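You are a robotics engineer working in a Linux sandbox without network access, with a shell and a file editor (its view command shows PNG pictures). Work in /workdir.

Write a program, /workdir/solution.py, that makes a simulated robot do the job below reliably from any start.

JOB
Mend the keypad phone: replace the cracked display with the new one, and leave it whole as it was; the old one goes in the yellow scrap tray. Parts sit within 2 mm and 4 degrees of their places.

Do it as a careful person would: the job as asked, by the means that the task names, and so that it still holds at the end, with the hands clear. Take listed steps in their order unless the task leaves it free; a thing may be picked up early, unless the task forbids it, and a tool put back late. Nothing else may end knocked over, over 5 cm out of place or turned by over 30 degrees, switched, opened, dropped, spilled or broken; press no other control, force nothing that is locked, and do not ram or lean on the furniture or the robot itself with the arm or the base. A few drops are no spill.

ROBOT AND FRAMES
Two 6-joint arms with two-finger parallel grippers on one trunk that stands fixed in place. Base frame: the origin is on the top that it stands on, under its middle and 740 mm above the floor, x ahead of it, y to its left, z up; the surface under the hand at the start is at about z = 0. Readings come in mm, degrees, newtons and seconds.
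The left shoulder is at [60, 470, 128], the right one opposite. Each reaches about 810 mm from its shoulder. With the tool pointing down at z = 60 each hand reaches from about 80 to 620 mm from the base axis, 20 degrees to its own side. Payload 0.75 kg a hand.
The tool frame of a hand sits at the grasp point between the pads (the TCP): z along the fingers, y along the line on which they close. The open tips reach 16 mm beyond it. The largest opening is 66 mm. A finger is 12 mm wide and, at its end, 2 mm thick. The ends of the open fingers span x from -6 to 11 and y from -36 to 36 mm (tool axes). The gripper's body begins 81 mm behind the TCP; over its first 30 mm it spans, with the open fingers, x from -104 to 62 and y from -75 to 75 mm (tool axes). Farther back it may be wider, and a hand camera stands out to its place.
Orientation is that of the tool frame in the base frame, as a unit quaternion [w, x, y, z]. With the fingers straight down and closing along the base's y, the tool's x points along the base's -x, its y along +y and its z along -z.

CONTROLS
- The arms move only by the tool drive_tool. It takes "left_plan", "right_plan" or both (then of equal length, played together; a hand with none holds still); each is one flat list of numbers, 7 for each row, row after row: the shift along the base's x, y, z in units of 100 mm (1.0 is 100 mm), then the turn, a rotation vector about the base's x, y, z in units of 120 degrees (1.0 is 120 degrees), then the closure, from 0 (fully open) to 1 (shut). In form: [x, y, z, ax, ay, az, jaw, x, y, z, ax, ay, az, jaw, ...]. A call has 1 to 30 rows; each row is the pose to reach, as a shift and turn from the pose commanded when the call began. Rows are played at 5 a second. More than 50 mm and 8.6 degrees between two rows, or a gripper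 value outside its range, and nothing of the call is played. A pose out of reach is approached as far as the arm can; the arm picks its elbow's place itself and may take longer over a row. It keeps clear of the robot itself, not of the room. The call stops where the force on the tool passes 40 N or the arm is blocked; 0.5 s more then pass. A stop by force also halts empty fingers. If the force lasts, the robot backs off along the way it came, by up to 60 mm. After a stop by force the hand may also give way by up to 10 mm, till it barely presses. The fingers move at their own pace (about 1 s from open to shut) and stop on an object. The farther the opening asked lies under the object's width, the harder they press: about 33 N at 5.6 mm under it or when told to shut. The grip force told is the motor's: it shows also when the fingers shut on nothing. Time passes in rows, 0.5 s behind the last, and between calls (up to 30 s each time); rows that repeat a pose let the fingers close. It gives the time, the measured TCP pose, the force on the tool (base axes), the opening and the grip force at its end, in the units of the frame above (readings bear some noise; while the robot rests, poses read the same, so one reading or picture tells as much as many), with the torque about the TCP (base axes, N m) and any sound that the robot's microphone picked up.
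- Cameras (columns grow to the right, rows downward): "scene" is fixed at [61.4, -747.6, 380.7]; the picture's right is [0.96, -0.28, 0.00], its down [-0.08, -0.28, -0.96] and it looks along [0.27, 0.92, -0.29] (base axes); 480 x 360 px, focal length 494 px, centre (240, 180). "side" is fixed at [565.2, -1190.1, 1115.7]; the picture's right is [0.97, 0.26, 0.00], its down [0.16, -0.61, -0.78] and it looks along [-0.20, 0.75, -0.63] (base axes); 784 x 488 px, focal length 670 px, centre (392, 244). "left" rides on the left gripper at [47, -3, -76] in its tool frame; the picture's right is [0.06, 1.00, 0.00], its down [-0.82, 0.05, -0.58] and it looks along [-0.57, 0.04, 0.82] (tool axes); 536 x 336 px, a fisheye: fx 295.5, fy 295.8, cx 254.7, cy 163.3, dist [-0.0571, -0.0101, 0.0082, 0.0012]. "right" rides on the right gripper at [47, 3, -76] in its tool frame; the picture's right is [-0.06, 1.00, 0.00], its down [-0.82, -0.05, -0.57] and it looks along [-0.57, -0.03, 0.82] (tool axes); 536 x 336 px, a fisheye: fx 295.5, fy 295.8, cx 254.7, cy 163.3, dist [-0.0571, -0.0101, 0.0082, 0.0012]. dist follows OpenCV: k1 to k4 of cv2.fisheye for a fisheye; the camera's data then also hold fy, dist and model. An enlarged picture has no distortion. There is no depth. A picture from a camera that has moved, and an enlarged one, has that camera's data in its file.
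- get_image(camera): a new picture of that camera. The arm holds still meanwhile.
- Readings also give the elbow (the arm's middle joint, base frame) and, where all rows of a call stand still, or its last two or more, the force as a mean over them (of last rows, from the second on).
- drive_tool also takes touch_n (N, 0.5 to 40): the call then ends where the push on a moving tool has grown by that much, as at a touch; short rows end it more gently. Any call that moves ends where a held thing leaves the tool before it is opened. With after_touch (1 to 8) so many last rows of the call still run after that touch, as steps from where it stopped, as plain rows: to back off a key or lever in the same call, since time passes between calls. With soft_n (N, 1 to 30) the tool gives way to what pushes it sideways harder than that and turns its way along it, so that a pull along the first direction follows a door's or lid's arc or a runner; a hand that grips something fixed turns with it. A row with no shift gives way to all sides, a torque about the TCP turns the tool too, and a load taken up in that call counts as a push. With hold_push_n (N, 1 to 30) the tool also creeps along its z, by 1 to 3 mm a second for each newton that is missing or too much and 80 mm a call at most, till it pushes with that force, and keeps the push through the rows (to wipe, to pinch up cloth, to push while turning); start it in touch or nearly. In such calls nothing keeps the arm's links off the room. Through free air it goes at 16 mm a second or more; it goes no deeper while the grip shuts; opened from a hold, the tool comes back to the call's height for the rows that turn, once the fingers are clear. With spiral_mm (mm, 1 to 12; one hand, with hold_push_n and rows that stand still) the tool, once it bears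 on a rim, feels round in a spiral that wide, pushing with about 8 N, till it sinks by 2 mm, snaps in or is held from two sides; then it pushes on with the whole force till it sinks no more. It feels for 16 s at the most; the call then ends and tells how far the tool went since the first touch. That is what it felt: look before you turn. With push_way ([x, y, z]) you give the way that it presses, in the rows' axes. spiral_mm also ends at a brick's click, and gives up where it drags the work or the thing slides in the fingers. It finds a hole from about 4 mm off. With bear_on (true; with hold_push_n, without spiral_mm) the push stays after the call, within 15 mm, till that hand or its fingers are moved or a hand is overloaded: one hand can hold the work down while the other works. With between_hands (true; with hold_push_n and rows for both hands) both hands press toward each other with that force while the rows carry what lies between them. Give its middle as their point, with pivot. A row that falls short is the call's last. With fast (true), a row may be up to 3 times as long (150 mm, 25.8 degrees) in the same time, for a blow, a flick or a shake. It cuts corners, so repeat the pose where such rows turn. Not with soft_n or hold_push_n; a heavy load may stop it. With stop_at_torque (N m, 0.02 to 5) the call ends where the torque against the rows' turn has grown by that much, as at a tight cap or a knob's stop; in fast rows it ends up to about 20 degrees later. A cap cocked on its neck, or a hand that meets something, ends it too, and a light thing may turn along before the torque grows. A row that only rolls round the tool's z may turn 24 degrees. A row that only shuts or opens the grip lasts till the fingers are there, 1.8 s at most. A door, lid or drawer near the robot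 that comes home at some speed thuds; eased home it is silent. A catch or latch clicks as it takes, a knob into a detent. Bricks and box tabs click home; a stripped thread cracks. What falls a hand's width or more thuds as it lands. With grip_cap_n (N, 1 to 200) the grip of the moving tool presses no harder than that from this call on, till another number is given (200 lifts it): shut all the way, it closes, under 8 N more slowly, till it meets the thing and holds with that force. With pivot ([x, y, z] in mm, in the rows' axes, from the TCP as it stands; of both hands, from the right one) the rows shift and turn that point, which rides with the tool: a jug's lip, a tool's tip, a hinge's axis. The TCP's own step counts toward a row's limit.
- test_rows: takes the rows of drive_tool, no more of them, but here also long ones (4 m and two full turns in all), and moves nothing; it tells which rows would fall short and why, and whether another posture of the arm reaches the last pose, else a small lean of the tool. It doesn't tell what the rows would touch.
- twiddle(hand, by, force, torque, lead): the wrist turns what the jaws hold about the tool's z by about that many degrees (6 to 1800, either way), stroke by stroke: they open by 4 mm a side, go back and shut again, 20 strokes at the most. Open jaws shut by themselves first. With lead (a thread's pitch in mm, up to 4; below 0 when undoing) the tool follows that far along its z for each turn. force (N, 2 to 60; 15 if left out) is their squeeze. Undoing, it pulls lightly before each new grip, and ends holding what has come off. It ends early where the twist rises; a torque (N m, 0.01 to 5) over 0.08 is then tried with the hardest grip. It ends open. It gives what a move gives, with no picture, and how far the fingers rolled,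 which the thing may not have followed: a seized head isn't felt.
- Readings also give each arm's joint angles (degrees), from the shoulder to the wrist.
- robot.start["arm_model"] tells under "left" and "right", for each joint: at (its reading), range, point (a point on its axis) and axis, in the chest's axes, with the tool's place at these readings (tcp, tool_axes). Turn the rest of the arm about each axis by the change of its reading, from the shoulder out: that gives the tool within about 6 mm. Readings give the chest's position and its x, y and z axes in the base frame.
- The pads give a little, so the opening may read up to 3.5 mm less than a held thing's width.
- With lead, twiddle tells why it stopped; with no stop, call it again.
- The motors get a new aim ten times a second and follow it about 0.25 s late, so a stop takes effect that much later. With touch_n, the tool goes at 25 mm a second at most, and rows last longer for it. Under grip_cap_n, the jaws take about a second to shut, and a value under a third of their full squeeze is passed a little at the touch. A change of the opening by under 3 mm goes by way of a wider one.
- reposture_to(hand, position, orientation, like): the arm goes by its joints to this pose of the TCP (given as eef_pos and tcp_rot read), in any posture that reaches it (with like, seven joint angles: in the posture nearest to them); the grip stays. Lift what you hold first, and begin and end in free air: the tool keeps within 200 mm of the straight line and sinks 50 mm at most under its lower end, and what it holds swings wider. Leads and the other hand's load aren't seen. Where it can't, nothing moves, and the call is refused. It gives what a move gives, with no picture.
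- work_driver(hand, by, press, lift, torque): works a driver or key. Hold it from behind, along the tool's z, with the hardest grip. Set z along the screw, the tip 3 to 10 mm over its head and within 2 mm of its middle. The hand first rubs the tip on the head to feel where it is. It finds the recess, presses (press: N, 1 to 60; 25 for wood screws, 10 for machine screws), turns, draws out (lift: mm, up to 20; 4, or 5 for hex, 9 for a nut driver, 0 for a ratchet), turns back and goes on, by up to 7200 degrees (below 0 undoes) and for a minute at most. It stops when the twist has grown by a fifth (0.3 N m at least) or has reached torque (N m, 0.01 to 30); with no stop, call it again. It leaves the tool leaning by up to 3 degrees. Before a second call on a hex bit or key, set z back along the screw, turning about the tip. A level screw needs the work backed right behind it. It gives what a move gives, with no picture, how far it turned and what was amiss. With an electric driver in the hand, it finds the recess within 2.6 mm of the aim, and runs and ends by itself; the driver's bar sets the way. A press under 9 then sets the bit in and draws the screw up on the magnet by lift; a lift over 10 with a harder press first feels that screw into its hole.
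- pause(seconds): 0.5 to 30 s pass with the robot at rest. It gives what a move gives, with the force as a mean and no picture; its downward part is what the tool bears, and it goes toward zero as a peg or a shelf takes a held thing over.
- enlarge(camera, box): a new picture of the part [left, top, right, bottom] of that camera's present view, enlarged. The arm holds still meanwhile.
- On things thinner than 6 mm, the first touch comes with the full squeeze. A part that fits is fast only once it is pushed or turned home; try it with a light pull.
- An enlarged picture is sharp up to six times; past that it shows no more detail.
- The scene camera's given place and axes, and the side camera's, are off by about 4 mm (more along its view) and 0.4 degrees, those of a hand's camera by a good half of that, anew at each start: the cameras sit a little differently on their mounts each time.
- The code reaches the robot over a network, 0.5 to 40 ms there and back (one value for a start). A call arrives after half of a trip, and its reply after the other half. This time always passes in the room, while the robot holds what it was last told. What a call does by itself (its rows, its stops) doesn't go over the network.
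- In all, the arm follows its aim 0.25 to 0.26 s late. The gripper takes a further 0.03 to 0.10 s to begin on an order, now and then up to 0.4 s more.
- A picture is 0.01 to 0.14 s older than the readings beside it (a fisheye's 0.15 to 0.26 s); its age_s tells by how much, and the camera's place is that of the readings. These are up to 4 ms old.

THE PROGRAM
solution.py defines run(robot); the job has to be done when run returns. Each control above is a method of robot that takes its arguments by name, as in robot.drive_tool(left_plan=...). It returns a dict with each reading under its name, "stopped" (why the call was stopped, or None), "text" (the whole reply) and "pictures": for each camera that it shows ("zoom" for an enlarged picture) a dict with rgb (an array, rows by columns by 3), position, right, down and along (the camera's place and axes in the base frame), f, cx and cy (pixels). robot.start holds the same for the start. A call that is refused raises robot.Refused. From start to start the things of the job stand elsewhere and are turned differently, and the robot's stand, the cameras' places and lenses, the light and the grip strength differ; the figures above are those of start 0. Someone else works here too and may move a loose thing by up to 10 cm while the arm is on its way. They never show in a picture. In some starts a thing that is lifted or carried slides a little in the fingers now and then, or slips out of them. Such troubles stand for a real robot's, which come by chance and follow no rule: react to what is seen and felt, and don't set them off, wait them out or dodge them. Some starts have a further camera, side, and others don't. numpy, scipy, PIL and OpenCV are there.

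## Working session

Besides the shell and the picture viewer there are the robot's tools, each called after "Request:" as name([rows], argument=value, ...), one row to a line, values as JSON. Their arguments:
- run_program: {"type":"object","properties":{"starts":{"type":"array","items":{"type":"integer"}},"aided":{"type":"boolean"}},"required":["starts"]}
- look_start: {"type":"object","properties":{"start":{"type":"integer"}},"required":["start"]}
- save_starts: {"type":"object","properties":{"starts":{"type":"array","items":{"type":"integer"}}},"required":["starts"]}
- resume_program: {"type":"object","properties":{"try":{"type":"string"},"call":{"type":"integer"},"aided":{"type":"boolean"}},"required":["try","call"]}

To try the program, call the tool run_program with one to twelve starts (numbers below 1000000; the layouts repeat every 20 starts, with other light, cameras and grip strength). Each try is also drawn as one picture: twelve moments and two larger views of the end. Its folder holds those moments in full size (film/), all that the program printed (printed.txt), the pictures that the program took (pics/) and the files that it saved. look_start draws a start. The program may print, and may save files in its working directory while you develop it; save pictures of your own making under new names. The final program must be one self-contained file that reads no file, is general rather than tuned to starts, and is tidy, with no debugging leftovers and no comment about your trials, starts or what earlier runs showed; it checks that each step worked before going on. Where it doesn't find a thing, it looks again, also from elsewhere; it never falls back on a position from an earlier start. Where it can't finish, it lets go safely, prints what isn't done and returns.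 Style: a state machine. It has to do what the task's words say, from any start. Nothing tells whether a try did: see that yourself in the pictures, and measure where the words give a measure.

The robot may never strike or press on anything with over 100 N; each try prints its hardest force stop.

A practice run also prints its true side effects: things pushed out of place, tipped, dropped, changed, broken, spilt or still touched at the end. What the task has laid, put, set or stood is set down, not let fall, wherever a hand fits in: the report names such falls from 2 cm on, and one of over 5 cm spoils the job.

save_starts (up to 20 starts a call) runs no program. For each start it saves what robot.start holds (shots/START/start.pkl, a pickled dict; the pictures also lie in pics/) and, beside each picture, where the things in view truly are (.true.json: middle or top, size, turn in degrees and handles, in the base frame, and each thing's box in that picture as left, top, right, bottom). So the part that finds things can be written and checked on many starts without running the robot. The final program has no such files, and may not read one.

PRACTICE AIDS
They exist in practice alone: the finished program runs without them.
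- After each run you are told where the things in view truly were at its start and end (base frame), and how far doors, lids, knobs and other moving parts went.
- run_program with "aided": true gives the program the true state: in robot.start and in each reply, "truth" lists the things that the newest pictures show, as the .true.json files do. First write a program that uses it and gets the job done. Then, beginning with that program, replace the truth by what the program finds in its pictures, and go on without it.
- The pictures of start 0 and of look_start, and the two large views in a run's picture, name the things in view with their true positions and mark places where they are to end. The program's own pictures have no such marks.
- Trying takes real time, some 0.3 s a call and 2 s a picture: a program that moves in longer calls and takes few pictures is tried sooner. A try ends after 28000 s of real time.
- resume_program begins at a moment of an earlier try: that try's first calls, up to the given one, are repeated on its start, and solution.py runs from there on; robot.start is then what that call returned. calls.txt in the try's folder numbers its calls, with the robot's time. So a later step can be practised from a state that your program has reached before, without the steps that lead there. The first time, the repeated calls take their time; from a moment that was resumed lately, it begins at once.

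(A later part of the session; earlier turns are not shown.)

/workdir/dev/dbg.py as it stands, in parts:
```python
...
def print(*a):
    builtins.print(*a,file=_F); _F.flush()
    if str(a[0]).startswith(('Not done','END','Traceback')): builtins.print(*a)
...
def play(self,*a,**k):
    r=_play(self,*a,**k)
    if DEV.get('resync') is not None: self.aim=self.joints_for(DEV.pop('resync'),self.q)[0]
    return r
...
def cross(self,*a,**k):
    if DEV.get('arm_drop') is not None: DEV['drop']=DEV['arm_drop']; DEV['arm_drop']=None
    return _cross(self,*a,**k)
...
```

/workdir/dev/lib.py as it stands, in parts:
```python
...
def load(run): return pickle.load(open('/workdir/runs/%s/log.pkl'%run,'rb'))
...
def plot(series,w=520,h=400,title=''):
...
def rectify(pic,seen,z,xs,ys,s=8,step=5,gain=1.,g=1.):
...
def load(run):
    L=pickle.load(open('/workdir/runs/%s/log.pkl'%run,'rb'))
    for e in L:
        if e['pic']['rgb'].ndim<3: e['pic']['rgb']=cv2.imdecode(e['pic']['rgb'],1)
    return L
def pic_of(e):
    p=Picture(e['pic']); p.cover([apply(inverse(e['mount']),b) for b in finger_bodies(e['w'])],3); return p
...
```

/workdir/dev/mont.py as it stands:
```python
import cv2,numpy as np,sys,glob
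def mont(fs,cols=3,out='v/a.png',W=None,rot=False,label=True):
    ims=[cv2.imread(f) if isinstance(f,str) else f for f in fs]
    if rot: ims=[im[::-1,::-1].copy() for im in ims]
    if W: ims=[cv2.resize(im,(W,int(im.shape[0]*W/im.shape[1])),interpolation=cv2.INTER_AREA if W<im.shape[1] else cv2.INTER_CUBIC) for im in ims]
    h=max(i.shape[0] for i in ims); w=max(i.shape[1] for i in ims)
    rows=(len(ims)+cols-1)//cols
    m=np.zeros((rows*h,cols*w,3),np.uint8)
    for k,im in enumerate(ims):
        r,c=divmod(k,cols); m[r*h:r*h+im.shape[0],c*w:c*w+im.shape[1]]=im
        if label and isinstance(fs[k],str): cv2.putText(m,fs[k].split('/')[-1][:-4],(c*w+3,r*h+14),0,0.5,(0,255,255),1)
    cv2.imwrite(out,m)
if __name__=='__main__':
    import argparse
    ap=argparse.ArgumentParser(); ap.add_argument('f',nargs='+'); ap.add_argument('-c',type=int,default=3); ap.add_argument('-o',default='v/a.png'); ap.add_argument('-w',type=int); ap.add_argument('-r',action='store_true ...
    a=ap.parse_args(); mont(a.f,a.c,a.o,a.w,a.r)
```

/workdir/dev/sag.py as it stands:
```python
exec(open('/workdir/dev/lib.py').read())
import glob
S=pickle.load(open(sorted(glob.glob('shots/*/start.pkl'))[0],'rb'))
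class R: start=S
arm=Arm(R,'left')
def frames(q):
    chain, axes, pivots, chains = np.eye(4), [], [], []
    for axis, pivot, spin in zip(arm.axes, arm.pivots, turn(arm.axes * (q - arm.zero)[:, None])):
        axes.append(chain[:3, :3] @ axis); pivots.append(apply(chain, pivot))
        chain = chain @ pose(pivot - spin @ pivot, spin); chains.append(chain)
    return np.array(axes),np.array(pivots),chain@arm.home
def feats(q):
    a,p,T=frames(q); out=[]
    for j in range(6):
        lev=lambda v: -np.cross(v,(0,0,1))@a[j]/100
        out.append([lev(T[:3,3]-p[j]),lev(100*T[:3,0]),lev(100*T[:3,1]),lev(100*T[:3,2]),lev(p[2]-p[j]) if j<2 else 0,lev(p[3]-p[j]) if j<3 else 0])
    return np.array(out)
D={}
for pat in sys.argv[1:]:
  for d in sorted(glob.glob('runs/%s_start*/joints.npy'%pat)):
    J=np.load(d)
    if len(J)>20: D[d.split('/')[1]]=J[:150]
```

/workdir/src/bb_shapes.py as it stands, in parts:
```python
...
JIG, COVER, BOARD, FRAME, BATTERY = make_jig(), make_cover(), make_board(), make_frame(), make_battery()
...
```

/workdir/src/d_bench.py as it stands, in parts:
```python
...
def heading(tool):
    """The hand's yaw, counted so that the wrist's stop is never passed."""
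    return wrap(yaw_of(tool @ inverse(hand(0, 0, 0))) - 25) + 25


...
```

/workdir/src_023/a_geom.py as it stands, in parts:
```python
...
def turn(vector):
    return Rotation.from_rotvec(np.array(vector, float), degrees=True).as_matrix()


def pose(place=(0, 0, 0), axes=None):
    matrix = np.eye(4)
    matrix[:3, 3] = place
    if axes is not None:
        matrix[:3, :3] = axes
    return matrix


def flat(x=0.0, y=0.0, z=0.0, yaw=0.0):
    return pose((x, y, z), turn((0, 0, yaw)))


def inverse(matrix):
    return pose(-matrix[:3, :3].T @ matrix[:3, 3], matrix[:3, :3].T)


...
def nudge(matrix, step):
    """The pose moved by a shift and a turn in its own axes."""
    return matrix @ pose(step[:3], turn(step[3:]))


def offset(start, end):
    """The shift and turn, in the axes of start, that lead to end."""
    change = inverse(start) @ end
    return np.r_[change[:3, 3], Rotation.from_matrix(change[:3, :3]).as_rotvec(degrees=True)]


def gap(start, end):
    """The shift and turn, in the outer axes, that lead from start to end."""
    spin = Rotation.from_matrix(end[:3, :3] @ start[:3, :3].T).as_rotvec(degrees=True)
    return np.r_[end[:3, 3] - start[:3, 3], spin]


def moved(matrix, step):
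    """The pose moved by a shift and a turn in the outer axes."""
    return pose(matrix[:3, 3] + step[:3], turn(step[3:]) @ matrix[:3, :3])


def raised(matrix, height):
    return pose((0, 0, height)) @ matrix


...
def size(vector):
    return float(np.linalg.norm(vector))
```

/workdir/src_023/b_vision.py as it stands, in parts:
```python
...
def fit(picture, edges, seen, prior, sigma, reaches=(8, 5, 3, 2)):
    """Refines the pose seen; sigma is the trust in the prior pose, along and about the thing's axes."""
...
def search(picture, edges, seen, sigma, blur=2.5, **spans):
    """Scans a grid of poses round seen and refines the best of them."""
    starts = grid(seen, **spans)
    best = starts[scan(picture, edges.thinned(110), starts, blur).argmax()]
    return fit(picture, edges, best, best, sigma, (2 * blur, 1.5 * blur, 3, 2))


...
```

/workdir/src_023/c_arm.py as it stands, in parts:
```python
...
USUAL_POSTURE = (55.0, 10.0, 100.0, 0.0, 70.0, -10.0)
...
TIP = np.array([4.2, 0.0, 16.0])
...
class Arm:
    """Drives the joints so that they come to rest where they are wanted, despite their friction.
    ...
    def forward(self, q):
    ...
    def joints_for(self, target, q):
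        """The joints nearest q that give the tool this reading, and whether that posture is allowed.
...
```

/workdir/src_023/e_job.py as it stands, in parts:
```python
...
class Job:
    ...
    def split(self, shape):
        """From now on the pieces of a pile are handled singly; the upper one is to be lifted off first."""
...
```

View /workdir/v/a.png

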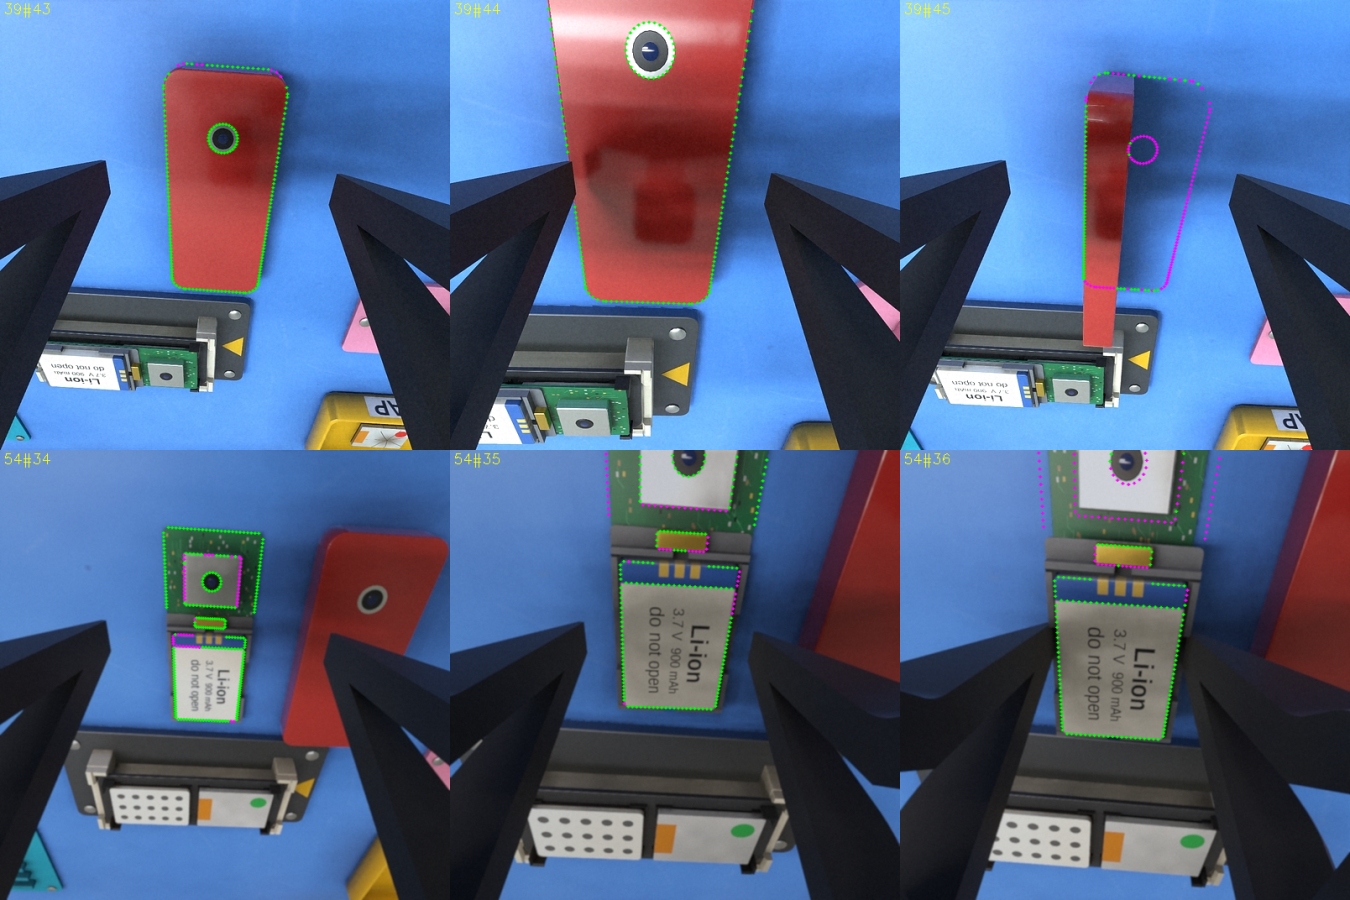

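```bash
cd /workdir && cat > /tmp/a.py <<'E'
exec(open('/workdir/dev/sag.py').read())
DOWN=np.diag([-1.,1,-1])
for f in sorted(glob.glob('shots/*/start.pkl'))[:8]:
    R.start=pickle.load(open(f,'rb')); a=Arm(R,'left'); print(f,a.read[:3,3],offset(a.read,pose(a.read[:3,3],DOWN))[3:])
# true aims
DD={}
for name,J in D.items():
    if name.endswith(('35','39','54')): J=J[:45]
    q,aim,d=J[:,:6],J[:,6:12],J[:,12:18]
    A=[];y=[]
    for k in range(len(q)):
        T,Jac=arm.forward(q[k]); Ji=np.linalg.inv(Jac)
        for j in range(6):
            if d[k,j]:
                r=np.zeros(18); r[j]=1; r[6+j]=-d[k,j]; r[12:15]=Ji[j,:3]; r[15:18]=Ji[j,3:]@T[:3,:3]
                A.append(r); y.append(q[k,j]-aim[k,j])
    A,y=np.array(A),np.array(y)
    c=np.linalg.solve(A.T@A+np.diag(1/np.r_[[.05,1,1,.05,1,.05],[1]*6,[10]*3,[2]*3]**2)*0.04,A.T@y)
    true=np.array([arm.joints_for(raised(arm.forward(x)[0],5.5)@pose(axes=turn(c[15:18])),x)[0] for x in aim])
    DD[name]=(q,true,d,J[:,30:36]); print(name,c[:6],c[12:])
pickle.dump(DD,open('/tmp/dd.pkl','wb'))
ims=[]
for j in range(6):
    q,aim,d,q0=[np.concatenate([v[i] for v in DD.values()]) for i in range(4)]
    ser=[(np.clip(q-q0,-6,6)[d[:,j]==s,j],(q-aim)[d[:,j]==s,j],0) for s in (1,-1,0)]
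    ims.append(plot(ser,450,330,'joint %d: q-aim vs travel'%j))
mont(ims,3)
E
python /tmp/a.py 025
```

```text
shots/0/start.pkl [345.4 235.2 215.4] [ 0.57 -0.92 -0.23]
shots/1/start.pkl [297.8 191.1 281.8] [ 0.92 -0.8   0.  ]
shots/10/start.pkl [348.9 229.3 215.4] [ 0.69 -0.92 -0.23]
shots/11/start.pkl [343.7 237.9 215.3] [ 0.69 -0.92 -0.11]
shots/12/start.pkl [311.9 167.9 287.8] [ 0.92 -0.69 -0.23]
shots/13/start.pkl [334.3 251.1 276.8] [ 0.69 -1.03 -0.23]
shots/14/start.pkl [352.3 224.6 214.6] [ 0.8  -1.03 -0.11]
shots/15/start.pkl [296.1 194.2 268.7] [ 0.92 -0.8  -0.11]
025_start22 [-0.06  0.95  0.41 -0.01  0.02 -0.  ] [-0.92 -0.36  5.28  0.68 -0.77  0.05]
025_start23 [-0.03  0.82  0.48  0.01  0.03 -0.  ] [-1.13  0.15  4.06  0.59 -0.73  0.04]
025_start27 [-0.02  0.85  0.65 -0.02 -0.06 -0.  ] [-0.27 -0.62  5.28  0.25 -0.95  0.01]
025_start31 [-0.07  0.97  0.65 -0.02 -0.05 -0.  ] [ 0.05 -1.51  8.01  0.85 -1.01  0.14]
025_start34 [-0.03  0.8   0.93 -0.04 -0.12 -0.  ] [-0.61 -0.78  6.82  1.05 -0.79  0.05]
025_start35 [-0.05  1.03  0.54 -0.02 -0.02 -0.  ] [-0.47 -0.18  8.75  0.88 -1.02  0.2 ]
025_start37 [-0.05  0.89  0.48 -0.03  0.26 -0.  ] [-0.16 -0.85  4.72  0.76 -0.89  0.11]
025_start39 [-0.05  1.02  0.42 -0.01  0.14 -0.  ] [-0.66  0.16  5.95  0.87 -0.8   0.05]
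025_start46 [-0.05  0.88  1.06 -0.01 -0.21 -0.  ] [ 0.06 -1.55  8.3   0.97 -0.78  0.08]
025_start54 [-0.05  0.96  0.43 -0.02  0.26 -0.  ] [-0.52 -1.12  6.35  0.53 -1.2   0.1 ]
```

View /workdir/v/a.png

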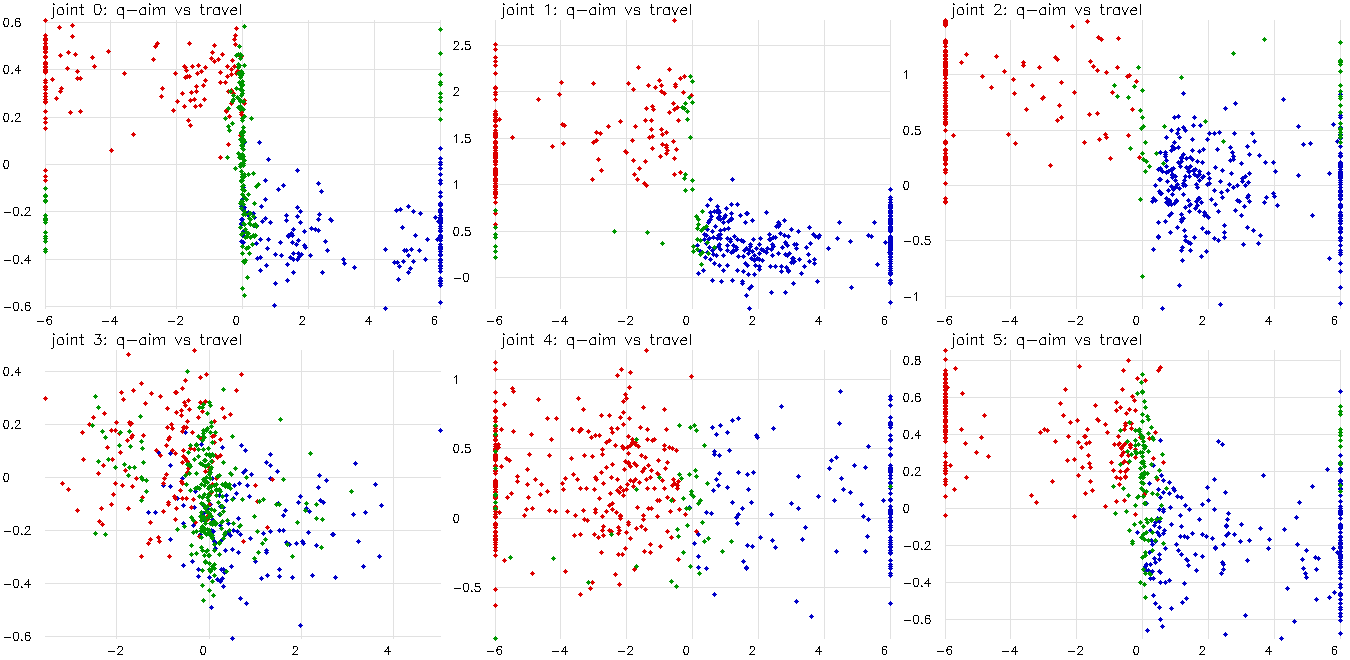

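```bash
cd /workdir && cat > /tmp/b.py <<'E'
exec(open('/workdir/dev/sag.py').read())
DD=pickle.load(open('/tmp/dd.pkl','rb'))
PRE={}
for name,(q,aim,d,q0) in DD.items():
    P=[]
    for k in range(len(q)):
        T,Jac=arm.forward(q[k]); a,p,_=frames(q[k])
        Jt=Jac[:3]+np.cross(np.radians(Jac[3:].T),T[:3,:3]@TIP).T
        P.append((T,Jac,Jt,feats(q[k]),size(arm.forward(q0[k])[0][:3,3]-T[:3,3])))
    PRE[name]=P
# global regression of residual on lever
q,aim,d=[np.concatenate([v[i] for v in DD.values()]) for i in range(3)]
F=np.array([p[3] for n in DD for p in PRE[n]])
for j in (0,1,2,4,5):
    ok=d[:,j]!=0; lev=F[:,1,0]-4.3; r=F[:,2,0]-3.2
    A=np.c_[np.ones(len(q)),-d[:,j],lev,-d[:,j]*lev,r,F[:,j,1],F[:,j,2]][ok]; y=(q-aim)[ok,j]; c=np.linalg.lstsq(A,y,rcond=None)[0]; print(j,c,(y-A@c).std())
print(F[:,1,0].mean(),F[:,1,0].std(),F[:,2,0].mean())
def run(qs,travel,p0,surp,r=0.04,lev=0,ps=0.01):
    E=[]
    for name,(q,aim,d,q0) in DD.items():
        x=np.c_[(0,.9,.45,0,.2,.05),(.33,.62,.42,.12,.07,.28)]; D_=np.tile(np.diag((p0,ps)),(6,1,1))
        for k in range(len(q)):
            T,Jac,Jt,F,tr=PRE[name][k]; e=np.zeros(6); D_[:,0,0]+=(tr/travel)**2
            for j in np.flatnonzero(d[k]):
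                row=np.array([1,-d[k,j]]); do=D_[j]+np.diag((qs,1e-4)); s=q[k,j]-aim[k,j]-row@x[j]-lev*(j==1)*(F[1,0]-4.3)
                e[j]=s; do[0,0]+=surp*max(s*s-.25,0); g=do@row/(row@do@row+r); x[j]+=g*s; D_[j]=do-np.outer(g,row@do)
            if k>3 and tr<60: E.append(Jt@e)
    E=np.array(E); return np.r_[np.sqrt((E**2).mean(0)),np.percentile(np.linalg.norm(E[:,:2],axis=1),[50,90,99])]
for a in [(0.001,400,1,.1),(0.001,1000,.1,0),(0.001,3000,.1,0),(0.0002,3000,.1,0),(0.003,1000,.1,0),(0.01,1000,.1,0),(0.0,1e5,.1,0),(0,1e5,0,0)]:
    print(a,run(*a),run(*a,lev=.25))
E
python /tmp/b.py 025
```

```text
0 [ 0.01  0.32 -0.   -0.   -0.05  0.    0.  ] 0.1289520062116805
1 [ 0.89  0.63  0.3   0.14  0.   -0.11 -0.05] 0.1973630670152535
2 [ 0.36  0.44 -0.06 -0.03 -0.29  0.08  0.02] 0.3392617277468512
4 [ 0.34  0.08  0.09 -0.02  0.27  0.05  0.03] 0.3235954855312592
5 [ 0.15  0.29 -0.03  0.03  0.11  0.32  0.56] 0.21322699010405272
4.379292754910855 0.7875530446597366 2.8199301478089587
(0.001, 400, 1, 0.1) [0.84 0.88 1.27 0.86 2.   3.06] [0.84 0.88 1.09 0.86 1.98 3.07]
(0.001, 1000, 0.1, 0) [0.74 0.8  1.49 0.74 1.72 2.68] [0.73 0.79 1.02 0.74 1.7  2.69]
(0.001, 3000, 0.1, 0) [0.67 0.76 1.72 0.72 1.72 2.36] [0.66 0.75 1.01 0.73 1.65 2.36]
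(0.0002, 3000, 0.1, 0) [0.67 0.76 1.77 0.72 1.72 2.34] [0.66 0.74 1.01 0.72 1.65 2.34]
(0.003, 1000, 0.1, 0) [0.74 0.8  1.48 0.77 1.69 2.7 ] [0.73 0.79 1.02 0.76 1.69 2.72]
(0.01, 1000, 0.1, 0) [0.76 0.81 1.45 0.78 1.73 2.76] [0.75 0.8  1.04 0.78 1.73 2.78]
(0.0, 100000.0, 0.1, 0) [0.68 0.77 1.87 0.73 1.69 2.42] [0.66 0.75 1.05 0.72 1.61 2.4 ]
(0, 100000.0, 0, 0) [0.8  0.98 1.94 0.92 1.89 3.48] [0.79 0.96 1.49 0.91 1.88 3.48]
```

```bash
cd /workdir && cat > dev/play.py <<'E'
exec(open('/workdir/dev/sag.py').read().split('D={}')[0])
def errors(run,n=60):
    L=load(run); out=[]
    for i,e in enumerate(L[:n]):
        if 'jig' not in e['places'] or i<4: continue
        J=e['places']['jig']; p=pic_of(e); cam=moved(e['read'],e['error'])@e['mount']
        F=[f for f in e['fits'] if f['name']=='jig' and f['share']>.7]
        if F: seen=F[-1]['seen']; nn=F[-1]['found']
        elif e['held'] or size((inverse(J)@cam)[:2,3])>200: continue
        else:
            r=search(p,JIG.edges,inverse(cam)@J,(8,8,8,3,3,3),3.,x=(18,1.5),y=(18,1.5),z=(8,4),rz=(3,1.5))
            r=fit(p,JIG.edges,r.seen,r.seen,(8,8,8,3,3,3))
            if r.share<.6 or r.found<60: continue
            seen=r.seen; nn=r.found
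        true=J@inverse(seen)@inverse(e['mount']); q=arm.joints_for(e['read'],USUAL_POSTURE)[0]; qt=arm.joints_for(true,q)[0]
        out.append((i,e['state'],q,qt-q,gap(e['read'],true),nn,heading(e['read'])))
    return out
if __name__=='__main__':
  for i,st,q,dq,g,nn,h in errors(sys.argv[1],int(sys.argv[2])): print('%2d %-9s n%3d h%4.0f'%(i,st,nn,h),np.round(q),np.round(dq,1),np.round(g,1))
E
python dev/play.py 025_start39 46
```

```text
 4 find_jig  n219 h   5 [ 63.  25.  78.   3.  78. -22.] [ 2.5 -0.3  1.  -3.9 -1.   3.3] [-7.5 -1.9 -3.3  1.5 -3.5 -0.1]
 5 find_goal n223 h   6 [ 66.   6.  86.   4.  88. -18.] [ 4.   0.4  0.9 -4.  -2.   4.6] [-10.9  -8.4  -7.7   1.   -3.8   0.6]
 6 find_part n216 h   5 [ 64.  31.  73.   4.  77. -21.] [ 2.2  0.2  0.2 -3.9 -0.5  3. ] [-5.1 -2.6 -3.   1.6 -3.4 -0.1]
 7 pick      n104 h   6 [ 66.  40.  62.   4.  78. -19.] [ 1.7  0.4 -0.3 -3.9 -0.2  2.5] [-1.3 -2.2 -2.9  1.5 -3.5  0.1]
 8 pick      n 31 h   6 [ 66.  40.  62.   4.  79. -19.] [ 1.5 -0.   0.3 -3.8 -0.5  2.4] [-0.9 -0.6 -1.8  1.3 -3.5  0.2]
10 check     n147 h  96 [81. 19. 94.  4. 66. 85.] [ 2.5  2.8 -3.5 -3.8 -0.2  3.5] [ -4.6 -17.7  -4.4  -0.4  -3.5  -0.4]
11 find_goal n246 h   6 [ 65.   6.  86.   6.  89. -19.] [ 3.8  0.3  1.  -3.8 -2.2  4.4] [-10.6  -8.3  -8.    0.9  -3.7   0.5]
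12 find_part n250 h   5 [ 65.  32.  72.   4.  77. -21.] [ 2.   0.3  0.1 -3.8 -0.5  2.9] [-4.1 -2.9 -3.4  1.4 -3.4 -0. ]
13 pick      n123 h   6 [ 66.  42.  58.   4.  80. -18.] [ 1.6  0.6 -0.7 -4.  -0.1  2.5] [-0.3 -2.6 -3.   1.5 -3.6  0.2]
14 pick      n 70 h   5 [ 67.  43.  59.   4.  79. -19.] [ 1.5  0.7 -0.7 -3.8 -0.   2.5] [-0.5 -2.6 -3.5  1.5 -3.4  0.2]
16 check     n190 h  95 [80. 34. 68.  4. 77. 85.] [ 1.4  3.2 -5.  -3.5  1.   2.3] [  1.8 -15.7  -3.9  -0.1  -3.4   0.2]
17 check     n205 h  95 [80. 32. 71.  4. 75. 84.] [ 1.4  3.  -4.5 -3.4  0.8  2.2] [  1.3 -15.5  -3.6  -0.2  -3.3   0. ]
20 find_part n236 h   5 [ 65.  32.  73.   4.  75. -21.] [ 2.1  0.3 -0.  -4.  -0.5  3. ] [-3.8 -3.  -3.2  1.4 -3.6 -0.1]
21 pick      n184 h   6 [ 65.  35.  72.   4.  74. -20.] [ 1.9  0.3  0.  -3.8 -0.5  2.8] [-3.6 -2.6 -3.   1.4 -3.4 -0.2]
22 pick      n151 h   6 [ 65.  35.  72.   3.  73. -20.] [ 2.   0.3 -0.  -3.9 -0.4  2.8] [-3.8 -2.7 -3.   1.5 -3.5 -0.3]
30 fit_in    n151 h   6 [ 65.  35.  73.   4.  73. -20.] [ 2.   0.3  0.1 -3.9 -0.5  2.8] [-3.9 -2.6 -3.2  1.4 -3.4 -0.3]
31 fit_in    n152 h   6 [ 65.  36.  73.   4.  72. -20.] [ 1.9  0.2  0.2 -3.8 -0.6  2.9] [-3.8 -2.3 -2.9  1.4 -3.4 -0.3]
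32 check     n241 h   6 [ 65.  33.  71.   4.  77. -20.] [ 2.1  0.2  0.3 -3.9 -0.7  2.9] [-4.1 -2.6 -3.2  1.4 -3.6 -0.1]
33 find_part n198 h  95 [81. 32. 72.  2. 74. 85.] [ 1.4  3.1 -4.6 -3.4  1.1  2.1] [  1.3 -15.3  -3.4  -0.   -3.3  -0.1]
36 fit_in    n 86 h   6 [ 66.  43.  57.   4.  81. -19.] [ 1.5  0.5 -0.4 -3.9 -0.2  2.4] [-0.5 -1.8 -3.2  1.6 -3.5  0.1]
37 fit_in    n 99 h   6 [ 66.  43.  59.   4.  78. -19.] [ 1.5  0.5 -0.4 -3.9 -0.3  2.4] [-0.4 -2.2 -2.9  1.4 -3.5  0.1]
38 fit_in    n102 h   5 [ 66.  42.  60.   4.  77. -19.] [ 1.5  0.6 -0.6 -4.  -0.1  2.4] [-0.3 -2.2 -2.9  1.5 -3.5  0.1]
39 fit_in    n102 h   5 [ 66.  42.  60.   4.  77. -19.] [ 1.5  0.6 -0.6 -3.9 -0.1  2.4] [-0.3 -2.3 -2.9  1.4 -3.5  0.1]
40 fit_in    n104 h   6 [ 67.  43.  60.   4.  78. -19.] [ 1.4  0.5 -0.5 -3.9 -0.3  2.3] [ 1.1 -2.2 -2.6  1.2 -3.6  0.1]
41 fit_in    n103 h   5 [ 67.  43.  60.   4.  77. -19.] [ 1.6  0.6 -0.6 -4.  -0.2  2.5] [-0.4 -2.6 -3.1  1.4 -3.6  0.1]
42 check     n245 h   5 [ 65.  32.  71.   4.  78. -21.] [ 2.1  0.2  0.2 -3.8 -0.6  3. ] [-4.3 -2.9 -3.3  1.4 -3.5  0. ]
44 pick      n 93 h  95 [76. 22. 96.  3. 62. 80.] [ 2.5  2.2 -2.9 -3.5  0.2  3.6] [ -5.5 -14.2  -4.    0.3  -3.1  -0.6]
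45 find_part n132 h  96 [81. 19. 94.  4. 67. 85.] [ 2.4  2.8 -3.6 -3.6  0.   3.4] [ -5.  -17.6  -3.9  -0.3  -3.3  -0.4]
```

```bash
cd /workdir && cat > /tmp/c.py <<'E'
__name__='x'
exec(open('/workdir/dev/play.py').read())
import glob
ALL={}
for d in sorted(glob.glob('runs/025_start*')):
    run=d.split('/')[1]; L=load(run); E=errors(run,46)
    J=L[10]['places']['jig']
    ALL[run]=(J,[(i,st,q,inverse(J)@moved(L[i]['read'],g),nn,L[i]['held']) for i,st,q,dq,g,nn,h in E if np.allclose(L[i]['places']['jig'],J)])
pickle.dump(ALL,open('/tmp/all.pkl','wb'))
E
python /tmp/c.py; cat > /tmp/d.py <<'E'
exec(open('/workdir/dev/sag.py').read().split('D={}')[0])
from scipy.optimize import least_squares
ALL=pickle.load(open('/tmp/all.pkl','rb'))
def model(x,q,mode):
    F=feats(q); dq=x[:6].copy()
    if 'g' in mode: dq[1]+=x[10]*(F[1,0]-4.3); dq[2]+=x[11]*(F[2,0]-2.8); dq[3]+=x[12]*F[3,1]; dq[4]+=x[12]*F[4,1]
    T=arm.forward(q+dq)[0]
    if 'm' in mode: T=nudge(T,x[13:19])
    return T
for mode in ('','g','gm'):
  print('mode',mode)
  for run,(J,E) in ALL.items():
    E=[e for e in E if e[4]>60 and e[1]!='find_goal']
    def res(x,raw=False):
        JJ=J@flat(x[6],x[7],x[9],x[8]); R_=np.array([gap(model(x,q,mode),JJ@rel) for i,st,q,rel,nn,h in E])
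        if raw: return R_
        return np.r_[(R_/([.5]*3+[.25]*3)).ravel(),x/np.r_[[3]*6,20,20,5,3,1,1,1,2,2,2,.5,.5,.5]]
    x=least_squares(res,np.zeros(19),loss='soft_l1').x; R_=res(x,True)
    print(run[9:],len(E),np.round(x[:10],1),np.round(x[10:13],1) if 'g' in mode else '',np.round(x[13:],1) if 'm' in mode else '','rms',np.round(R_.std(0),1),'max %.1f'%np.abs(R_[:,:3]).max())
E
python /tmp/d.py | tr -s ' '
```

```text
mode 
22 21 [-1.2 -0. 0. 0.5 3.7 -3.1 -7.6 20.5 -1.8 -0.1] rms [0.3 0.2 0.4 0.4 0.3 0.1] max 1.0
23 25 [-0.6 -0.8 0.4 2.3 0.6 -1.2 -8. 0.3 0.2 2.1] rms [3.9 3.2 1.2 0.5 1.2 0.7] max 19.8
27 20 [ 1. -0. 0.3 -2.6 0.2 -0.8 2.8 5.1 -2.6 1. ] rms [0.3 3. 1.1 0.2 0.1 0. ] max 13.9
31 24 [-0.4 -0.1 -0.6 -1. 2.7 -3.8 1.1 12.4 -3.6 4.4] rms [0.3 0.3 0.2 0.3 0.1 0.1] max 0.9
34 26 [-3.6 -0.2 -0.1 3.4 1.2 -0.2 13.2 10.6 4.3 2.3] rms [3.8 0.2 0.5 0.2 0.5 0.1] max 19.9
35 22 [ 0.7 -0.4 0.2 -2. 1.9 1.2 -0.2 11.4 0.1 3.5] rms [0.3 0.3 0.2 0.2 0.2 0.1] max 0.9
37 22 [ 0.1 -0.1 0. -1.2 0.7 0.7 3.7 5. 0.3 1.6] rms [0.9 0.6 0.3 0.2 0.3 0. ] max 4.1
39 24 [ 0.5 -0.5 0. -3.8 0.3 -3.7 10.1 5.7 -5. 7.3] rms [0.4 0.2 0.3 0.3 0.2 0.1] max 1.4
46 22 [-0.2 0.1 -0.8 -0.3 0.5 -0.7 3.7 -0.9 -0.6 3.9] rms [0.2 0.3 0.2 0.3 0.2 0.1] max 0.8
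54 26 [-1.4 -0.4 -0.2 3.5 1.5 -0.2 -5.1 2.1 2.1 3.5] rms [0.9 0.5 0.3 0.3 0.2 0.1] max 4.4
mode g
22 21 [ -0.8 -1.3 1.6 0.8 2.7 -2.7 -13.2 24.2 -1.8 1. ] [ 0.3 0.2 -0.6] rms [0.4 0.3 0.4 0.2 0.1 0.2] max 1.2
23 25 [ -0.2 -2.3 1.2 2.4 1. -1.1 -13.2 3.6 -0.2 9.6] [ 0.5 -0.3 -0.4] rms [3.9 3.1 1.2 0.4 1.2 0.7] max 19.7
27 20 [ 0.9 0.1 0.4 -2.6 0. -0.8 2.9 5.2 -2.5 0.1] [-0.1 0.5 -0. ] rms [0.3 3. 0.9 0.3 0.1 0.1] max 13.9
31 24 [-0.3 -0.3 -0.2 -1. 2.3 -3.6 -0.1 13.2 -3.6 3.8] [-0. 0.4 -0.1] rms [0.4 0.3 0.2 0.2 0.1 0.1] max 1.1
34 26 [-3.4 -0.6 0.3 3.5 1.1 -0.2 11. 11.1 4.1 3. ] [ 0. 0.7 -0. ] rms [3.8 0.2 0.4 0.2 0.5 0.1] max 19.7
35 22 [ 0.7 -0.7 0.6 -2. 1.6 1.3 -0.7 12.6 0.2 3.5] [ 0. 0.5 -0.1] rms [0.3 0.3 0.3 0.2 0.2 0.1] max 1.0
37 22 [ 0.1 0.1 -0.2 -1.3 0.7 0.7 4.2 4.5 0.3 0.7] [-0.1 0.3 0.1] rms [0.9 0.5 0.3 0.3 0.3 0. ] max 4.0
39 24 [ 0.7 -1.1 1. -3.8 -0.4 -3.5 7.4 7.6 -5.1 7.2] [ 0. 0.6 -0.2] rms [0.4 0.3 0.3 0.2 0.1 0.1] max 1.3
46 22 [-0.1 -0.1 -0.4 -0.3 0.2 -0.6 2.7 -0.4 -0.5 3.7] [ 0. 0.3 -0.1] rms [0.3 0.3 0.2 0.3 0.1 0.1] max 1.1
54 26 [-1.5 0.1 -0.4 3.5 1.3 -0.2 -3.9 1.6 2.1 1. ] [-0.1 0.5 0.1] rms [0.8 0.4 0.3 0.3 0.2 0.1] max 4.2
mode gm
22 21 [-0.9 0.4 -0.7 0.7 3.2 -3.6 -7.4 13. -2.5 -0. ] [-0.1 0.2 0.1] [-1.5 -0. 0.2 0.3 0.9 0.1] rms [0.2 0.2 0.3 0.1 0.1 0.1] max 1.0
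23 25 [-0.2 -1. 0. 2.2 0.7 -1.1 -9.8 -3.9 -0.3 4. ] [ 0.1 -0.1 -0.1] [-1.1 -0.4 1.6 0.3 0.4 0. ] rms [3.7 3.2 1.2 0.5 1.2 0.7] max 18.8
27 20 [ 0.8 0.1 0.4 -2.7 -0.2 -0.7 4. 4.5 -2.3 -0. ] [-0.1 0.5 -0.1] [-0.7 -0.3 0.1 0.1 0.1 0. ] rms [0.1 3. 0.9 0.2 0.1 0. ] max 13.9
31 24 [-0.3 0.6 -1. -1.2 2. -4. 1.7 7.6 -4. 0.8] [-0.1 0.2 -0.3] [-2.2 0. 0.4 0.3 0.2 0.1] rms [0.1 0.2 0.2 0.1 0.1 0.1] max 0.6
34 26 [-2.6 -0. -0.3 3.4 0.8 -0. 5.4 4.4 3.4 1. ] [-0. 0.4 -0.1] [-0.9 -0.7 0.5 0.1 0.2 0. ] rms [3.6 0.2 0.4 0.1 0.5 0.1] max 18.9
35 22 [ 0.6 0.3 -0.3 -1.9 1.3 0.8 1.2 6.3 -0.3 0.6] [-0.1 0.2 -0. ] [-1.7 -0.1 0.4 0.1 0.5 -0. ] rms [0.1 0.2 0.2 0.1 0.1 0.1] max 0.6
37 22 [ 0.2 0.8 -1. -1.1 0.3 0.3 4.1 -1.6 -0.1 -0.3] [-0.2 0.2 0. ] [-1.5 -0.4 0.1 0. 0.6 -0. ] rms [0.8 0.4 0.3 0.2 0.1 0. ] max 3.6
39 24 [ 0.6 0.1 0.1 -3.8 -0.8 -3.6 9.2 2.1 -5.2 1.7] [-0.2 0.5 -0.4] [-2.1 -0.1 0.7 0.1 0.1 0.1] rms [0.4 0.2 0.3 0.1 0.1 0.1] max 1.5
46 22 [-0.1 0.5 -0.9 -0.4 -0.3 -0.8 3.6 -5.2 -0.9 1. ] [-0.1 0.2 -0.1] [-1.2 -0.2 0.6 0.3 0.5 0. ] rms [0.1 0.2 0.2 0.1 0.1 0.1] max 0.7
54 26 [-1.2 0.6 -0.8 3.5 0.8 -0.4 -5.7 -3.8 1.6 -0.3] [-0.2 0.5 0.1] [-1.2 -0.4 -0.1 0.1 0.5 0. ] rms [0.7 0.3 0.3 0.2 0.1 0.1] max 3.7
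```

```bash
cd /workdir && grep -n "grip_cap_n\|GRIP_FORCE\|pace=" src_021/e_job.py | head -30; for s in 0 1 3 7 8; do echo "== $s"; f=runs/021_start$s/log.txt; [ -f $f ] || f=runs/021_start$s/printed.txt; grep -n -m1 -B4 "left the tool\|left the fingers\|slipped\|held thing" $f | cut -c1-200; done
```

```text
== 0
199-      #37 board wit n161 s0.79 at [-80.7   20.17  12.77  -0.62   0.26   0.05]
200-      T: new display [0, 26, 24] y0 t0; circuit board [-80, 23, 16] y1 t0; block battery [-80, 3, 18] y0 t0; battery frame [-80, 5, 17] y0 t0; battery cover [84, 16, 7] y0 t0; scrap tray [105, 215
201-FIT_IN board with frame and battery t=234 err [ 1.64  0.04 -1.37  0.42  1.3   0.  ]
202-    go 236.1 [-80.53   8.58  37.61] miss [ 0.4  -0.5  -0.21  0.    0.    0.  ] F [ 0.2 -0.4 -2.4] w 39.9
203:      >> 238.9 ['stopped in row 12 (left hand): the held thing left the tool; the commanded pose is now the measured one']
== 1
67-      #13 board wit n172 s0.76 at [ 0.32  0.42 39.38  0.34  0.94  0.38]
68-      #13 jig* n74 s0.93 at [ 0.24 -0.35 -0.11 -0.03 -0.02 -0.07]
69-      T: new display [-30, 190, 14] y0 t0; circuit board [0, 1, 43] y0 t0; block battery [0, -19, 44] y1 t0; battery frame [0, -17, 43] y1 t0; battery cover [85, 20, 7] y0 t0; scrap tray [105, 215,
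70-LAY board with frame and battery t=84 err [ 1.34  2.74  0.41 -1.24  1.02 -0.09]
71:      >> 86.7 ['stopped in row 9 (left hand): the held thing left the tool; the commanded pose is now the measured one']
== 3
204-      #37 battery c n151 s1.00 at [85.1  20.73 -0.33  0.25  0.23 -0.23]
205-    go 248.2 [85.12 20.71  5.17] miss [-0.54 -0.17  1.3   0.02  0.3  -0.18] F [-1.1 -0.8  1.8] w 57.5
206-    go 250.1 [85.12 20.71 17.17] miss [-0.34 -0.27 -1.3   0.27  0.22 -0.02] F [-0.1  0.1 -2. ] w 57.5
207-    go 252.1 [85.12 20.71  5.17] miss [-0.54  0.33 -0.3   0.03  0.14 -0.02] F [0.6 0.  0.4] w 57.5
208:      >> 257.1 ['stopped in row 11 (left hand): the held thing left the tool; the commanded pose is now the measured one']
== 7
203-    go 236.3 [149.09   8.2   14.33] miss [-0.7   0.5  -3.6   0.16  0.16  0.17] F [ 0.3  0.9 -2. ] w 39.8
204-      #35 board wit n196 s0.90 at [148.37  21.32  10.03  -0.7   -0.19   0.21]
205-      T: new display [0, 26, 24] y0 t0; circuit board [148, 28, 14] y0 t0; block battery [148, 9, 15] y0 t0; battery frame [148, 11, 14] y0 t0; battery cover [82, 22, 7] y0 t0; scrap tray [106, 21
206-FIT_IN board with frame and battery t=236 err [-3.56 -2.47 -2.09  1.36 -2.12 -0.19]
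207:      >> 238.8 ['stopped in row 9 (left hand): the held thing left the tool; the commanded pose is now the measured one']
== 8
207-      T: new display [0, 26, 24] y0 t0; circuit board [91, 56, 15] y1 t0; block battery [91, 36, 17] y1 t0; battery frame [91, 38, 16] y1 t0; battery cover [-84, 22, 7] y0 t0; scrap tray [105, 215
208-FIT_IN board with frame and battery t=258 err [-0.1   4.83  0.94 -2.94  1.21  0.11]
209-    go 260.6 [88.48 46.29 37.64] miss [-0.6   0.1  -0.89  0.08  0.08  0.08] F [-0.3  0.3 -3. ] w 40.0
210-    go 263.9 [ -0.19 -13.18  35.64] miss [-1.45 -0.59 -1.49 -0.12  0.08  0.19] F [-0.9  3.9  0.3] w 33.1
211:Setback: the board with frame and battery left the fingersgrep: src_021/e_job.py: No such file or directory
```

```bash
cd /workdir && ls src_021 runs/021_start0; grep -n "grip_cap_n\|GRIP_FORCE" runs/021_start0/solution.py | head; grep -n -A12 "def carry" runs/021_start0/solution.py; grep -n -B2 -A8 "grip_cap_n" runs/021_start0/solution.py | head -60
```

```text
runs/021_start0:
calls.txt
film
film.png
log.pkl
log.txt
pics
printed.txt
solution.py

src_021:
a_geom.py
b_vision.py
bb_shapes.py
c_arm.py
d_job.py
d_job_old.py
952:        arm.set_jaw(0, grip_cap_n=25)
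1001:        self.arm.set_jaw(0, grip_cap_n=10)
825:    def carry(self, goal, height):
826-        """Carries the held part low over the phone's inside, to this height above its goal."""
827-        part, in_hand = self.bench.held, self.bench.in_hand
828-        target = raised(goal, height) @ inverse(in_hand)
829-        droop = tip_of(target)[2] - part.corners(raised(goal, height))[:, 2].min()
830-        self.travel(target, (41 if part is COVER else 37) + droop, 15)
831-
832-    def sink(self, target):
833-        self.move(target, pace=4)
834-        return offset(target, self.arm.tool)
835-
836-    def touch_down(self, target):
837-        """Goes down through the target until the hand stays behind, and tells where it rests."""
950-        else:
951-            raise Trouble("the fingers did not get down beside the " + part.name)
952:        arm.set_jaw(0, grip_cap_n=25)
953-        if not self.grips(part):
954-            raise Trouble("the fingers did not close on the " + part.name)
955-        rough = inverse(arm.tool) @ place
956-        bench.held, bench.in_hand = part, pose(rough[:3, 3] * (1, 0, 1), inverse(hand(0, 0, 0))[:3, :3])
957-        self.move(raised(arm.tool, 20 if part is COVER else 14), pace=3, free=False)
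958-        bench.look()
959-        return self.fit_in if self.purpose == HOME else self.lay
960-
--
999-        """Presses the seated part home with shut fingers."""
1000-        top = self.places[JIG] @ (COVER.seat @ hand(0, 0, 14) if self.part is COVER else BATTERY.seat @ hand(0, 0, 5))
1001:        self.arm.set_jaw(0, grip_cap_n=10)
1002-        self.travel(raised(top, 10))
1003-        for depth in (5, 10, 16, 22):
1004-            if not self.is_fast():
1005-                self.move(raised(top, -depth), pace=3, free=False)
1006-        self.move(raised(top, 25), pace=5, free=False)
1007-        if not self.is_fast():
1008-            raise Trouble("the catch of the %s did not take" % self.part.name)
1009-        return self.check
```

```bash
cd /workdir && cat > /tmp/e.py <<'E'
exec(open('/workdir/dev/sag.py').read().split('D={}')[0])
DD=pickle.load(open('/tmp/dd.pkl','rb'))
for j in range(6):
    P={'same':[], 'rev':[]}
    for name,(q,aim,d,q0) in DD.items():
        f=np.array([feats(x)[1,0]/4.3 for x in q]) if j==1 else np.ones(len(q))
        ok=d[:,j]!=0; A=np.c_[f,-d[:,j]*f]; y=(q-aim)[:,j]; c=np.linalg.lstsq(A[ok],y[ok],rcond=None)[0]; e=y-A@c
        for k in range(1,len(q)):
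            if ok[k] and ok[k-1] and np.abs(q0[k]-q[k-1]).max()<.1 and abs(q[k,j]-q0[k,j])<3:
                P['same' if d[k,j]==d[k-1,j] else 'rev'].append((e[k-1],e[k]))
    for key,v in P.items():
        v=np.array(v)
        if len(v)>5: print(j,key,len(v),'sd %.2f %.2f corr %.2f'%(*v.std(0),np.corrcoef(v.T)[0,1]),'mean %.2f'%v[:,1].mean())
E
python /tmp/e.py
```

```text
0 same 17 sd 0.10 0.10 corr 0.21 mean -0.04
0 rev 45 sd 0.15 0.12 corr 0.08 mean 0.00
1 same 84 sd 0.17 0.20 corr 0.53 mean -0.01
1 rev 38 sd 0.25 0.17 corr 0.51 mean 0.02
2 same 68 sd 0.24 0.23 corr 0.43 mean -0.00
2 rev 59 sd 0.24 0.25 corr 0.38 mean -0.04
3 same 53 sd 0.17 0.17 corr -0.31 mean -0.03
3 rev 43 sd 0.14 0.16 corr 0.07 mean 0.01
4 same 53 sd 0.20 0.21 corr 0.16 mean 0.04
4 rev 54 sd 0.19 0.23 corr 0.12 mean 0.03
5 same 15 sd 0.17 0.21 corr -0.43 mean -0.04
5 rev 93 sd 0.19 0.19 corr 0.08 mean -0.03
```

```bash
cd /workdir && python - <<'E'
exec(open('dev/lib.py').read())
L=load('025_start54')
idx=[i for i,e in enumerate(L) if any(f['name'].startswith('frame with') and f['share']>.75 for f in e['fits'])]
print(idx[:30],[(i,L[i]['state'],L[i]['held'] is not None) for i in idx[:14]])
ims=[]
for i in (47,53,60):
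    e=L[i]; F=[f for f in e['fits'] if f['name'].startswith('frame with')]
    if F: ims.append(rectify(pic_of(e),F[-1]['seen'],4.2,(-26,26),(-38,38),s=10,gain=1.6,g=.7))
mont(ims,3)
E
```

```text
[44, 46, 47, 49, 50, 51, 52, 53, 64, 65, 66, 67, 68, 69, 70, 71, 138, 139, 140, 141, 142, 143, 144, 145, 146, 147, 148, 149, 150, 151] [(44, 'check', False), (46, 'find_part', False), (47, 'pick', False), (49, 'find_part', False), (50, 'pick', False), (51, 'pick', True), (52, 'lay', True), (53, 'check', False), (64, 'find_part', False), (65, 'pick', False), (66, 'find_part', False), (67, 'pick', False), (68, 'pick', True), (69, 'fit_in', True)]
```

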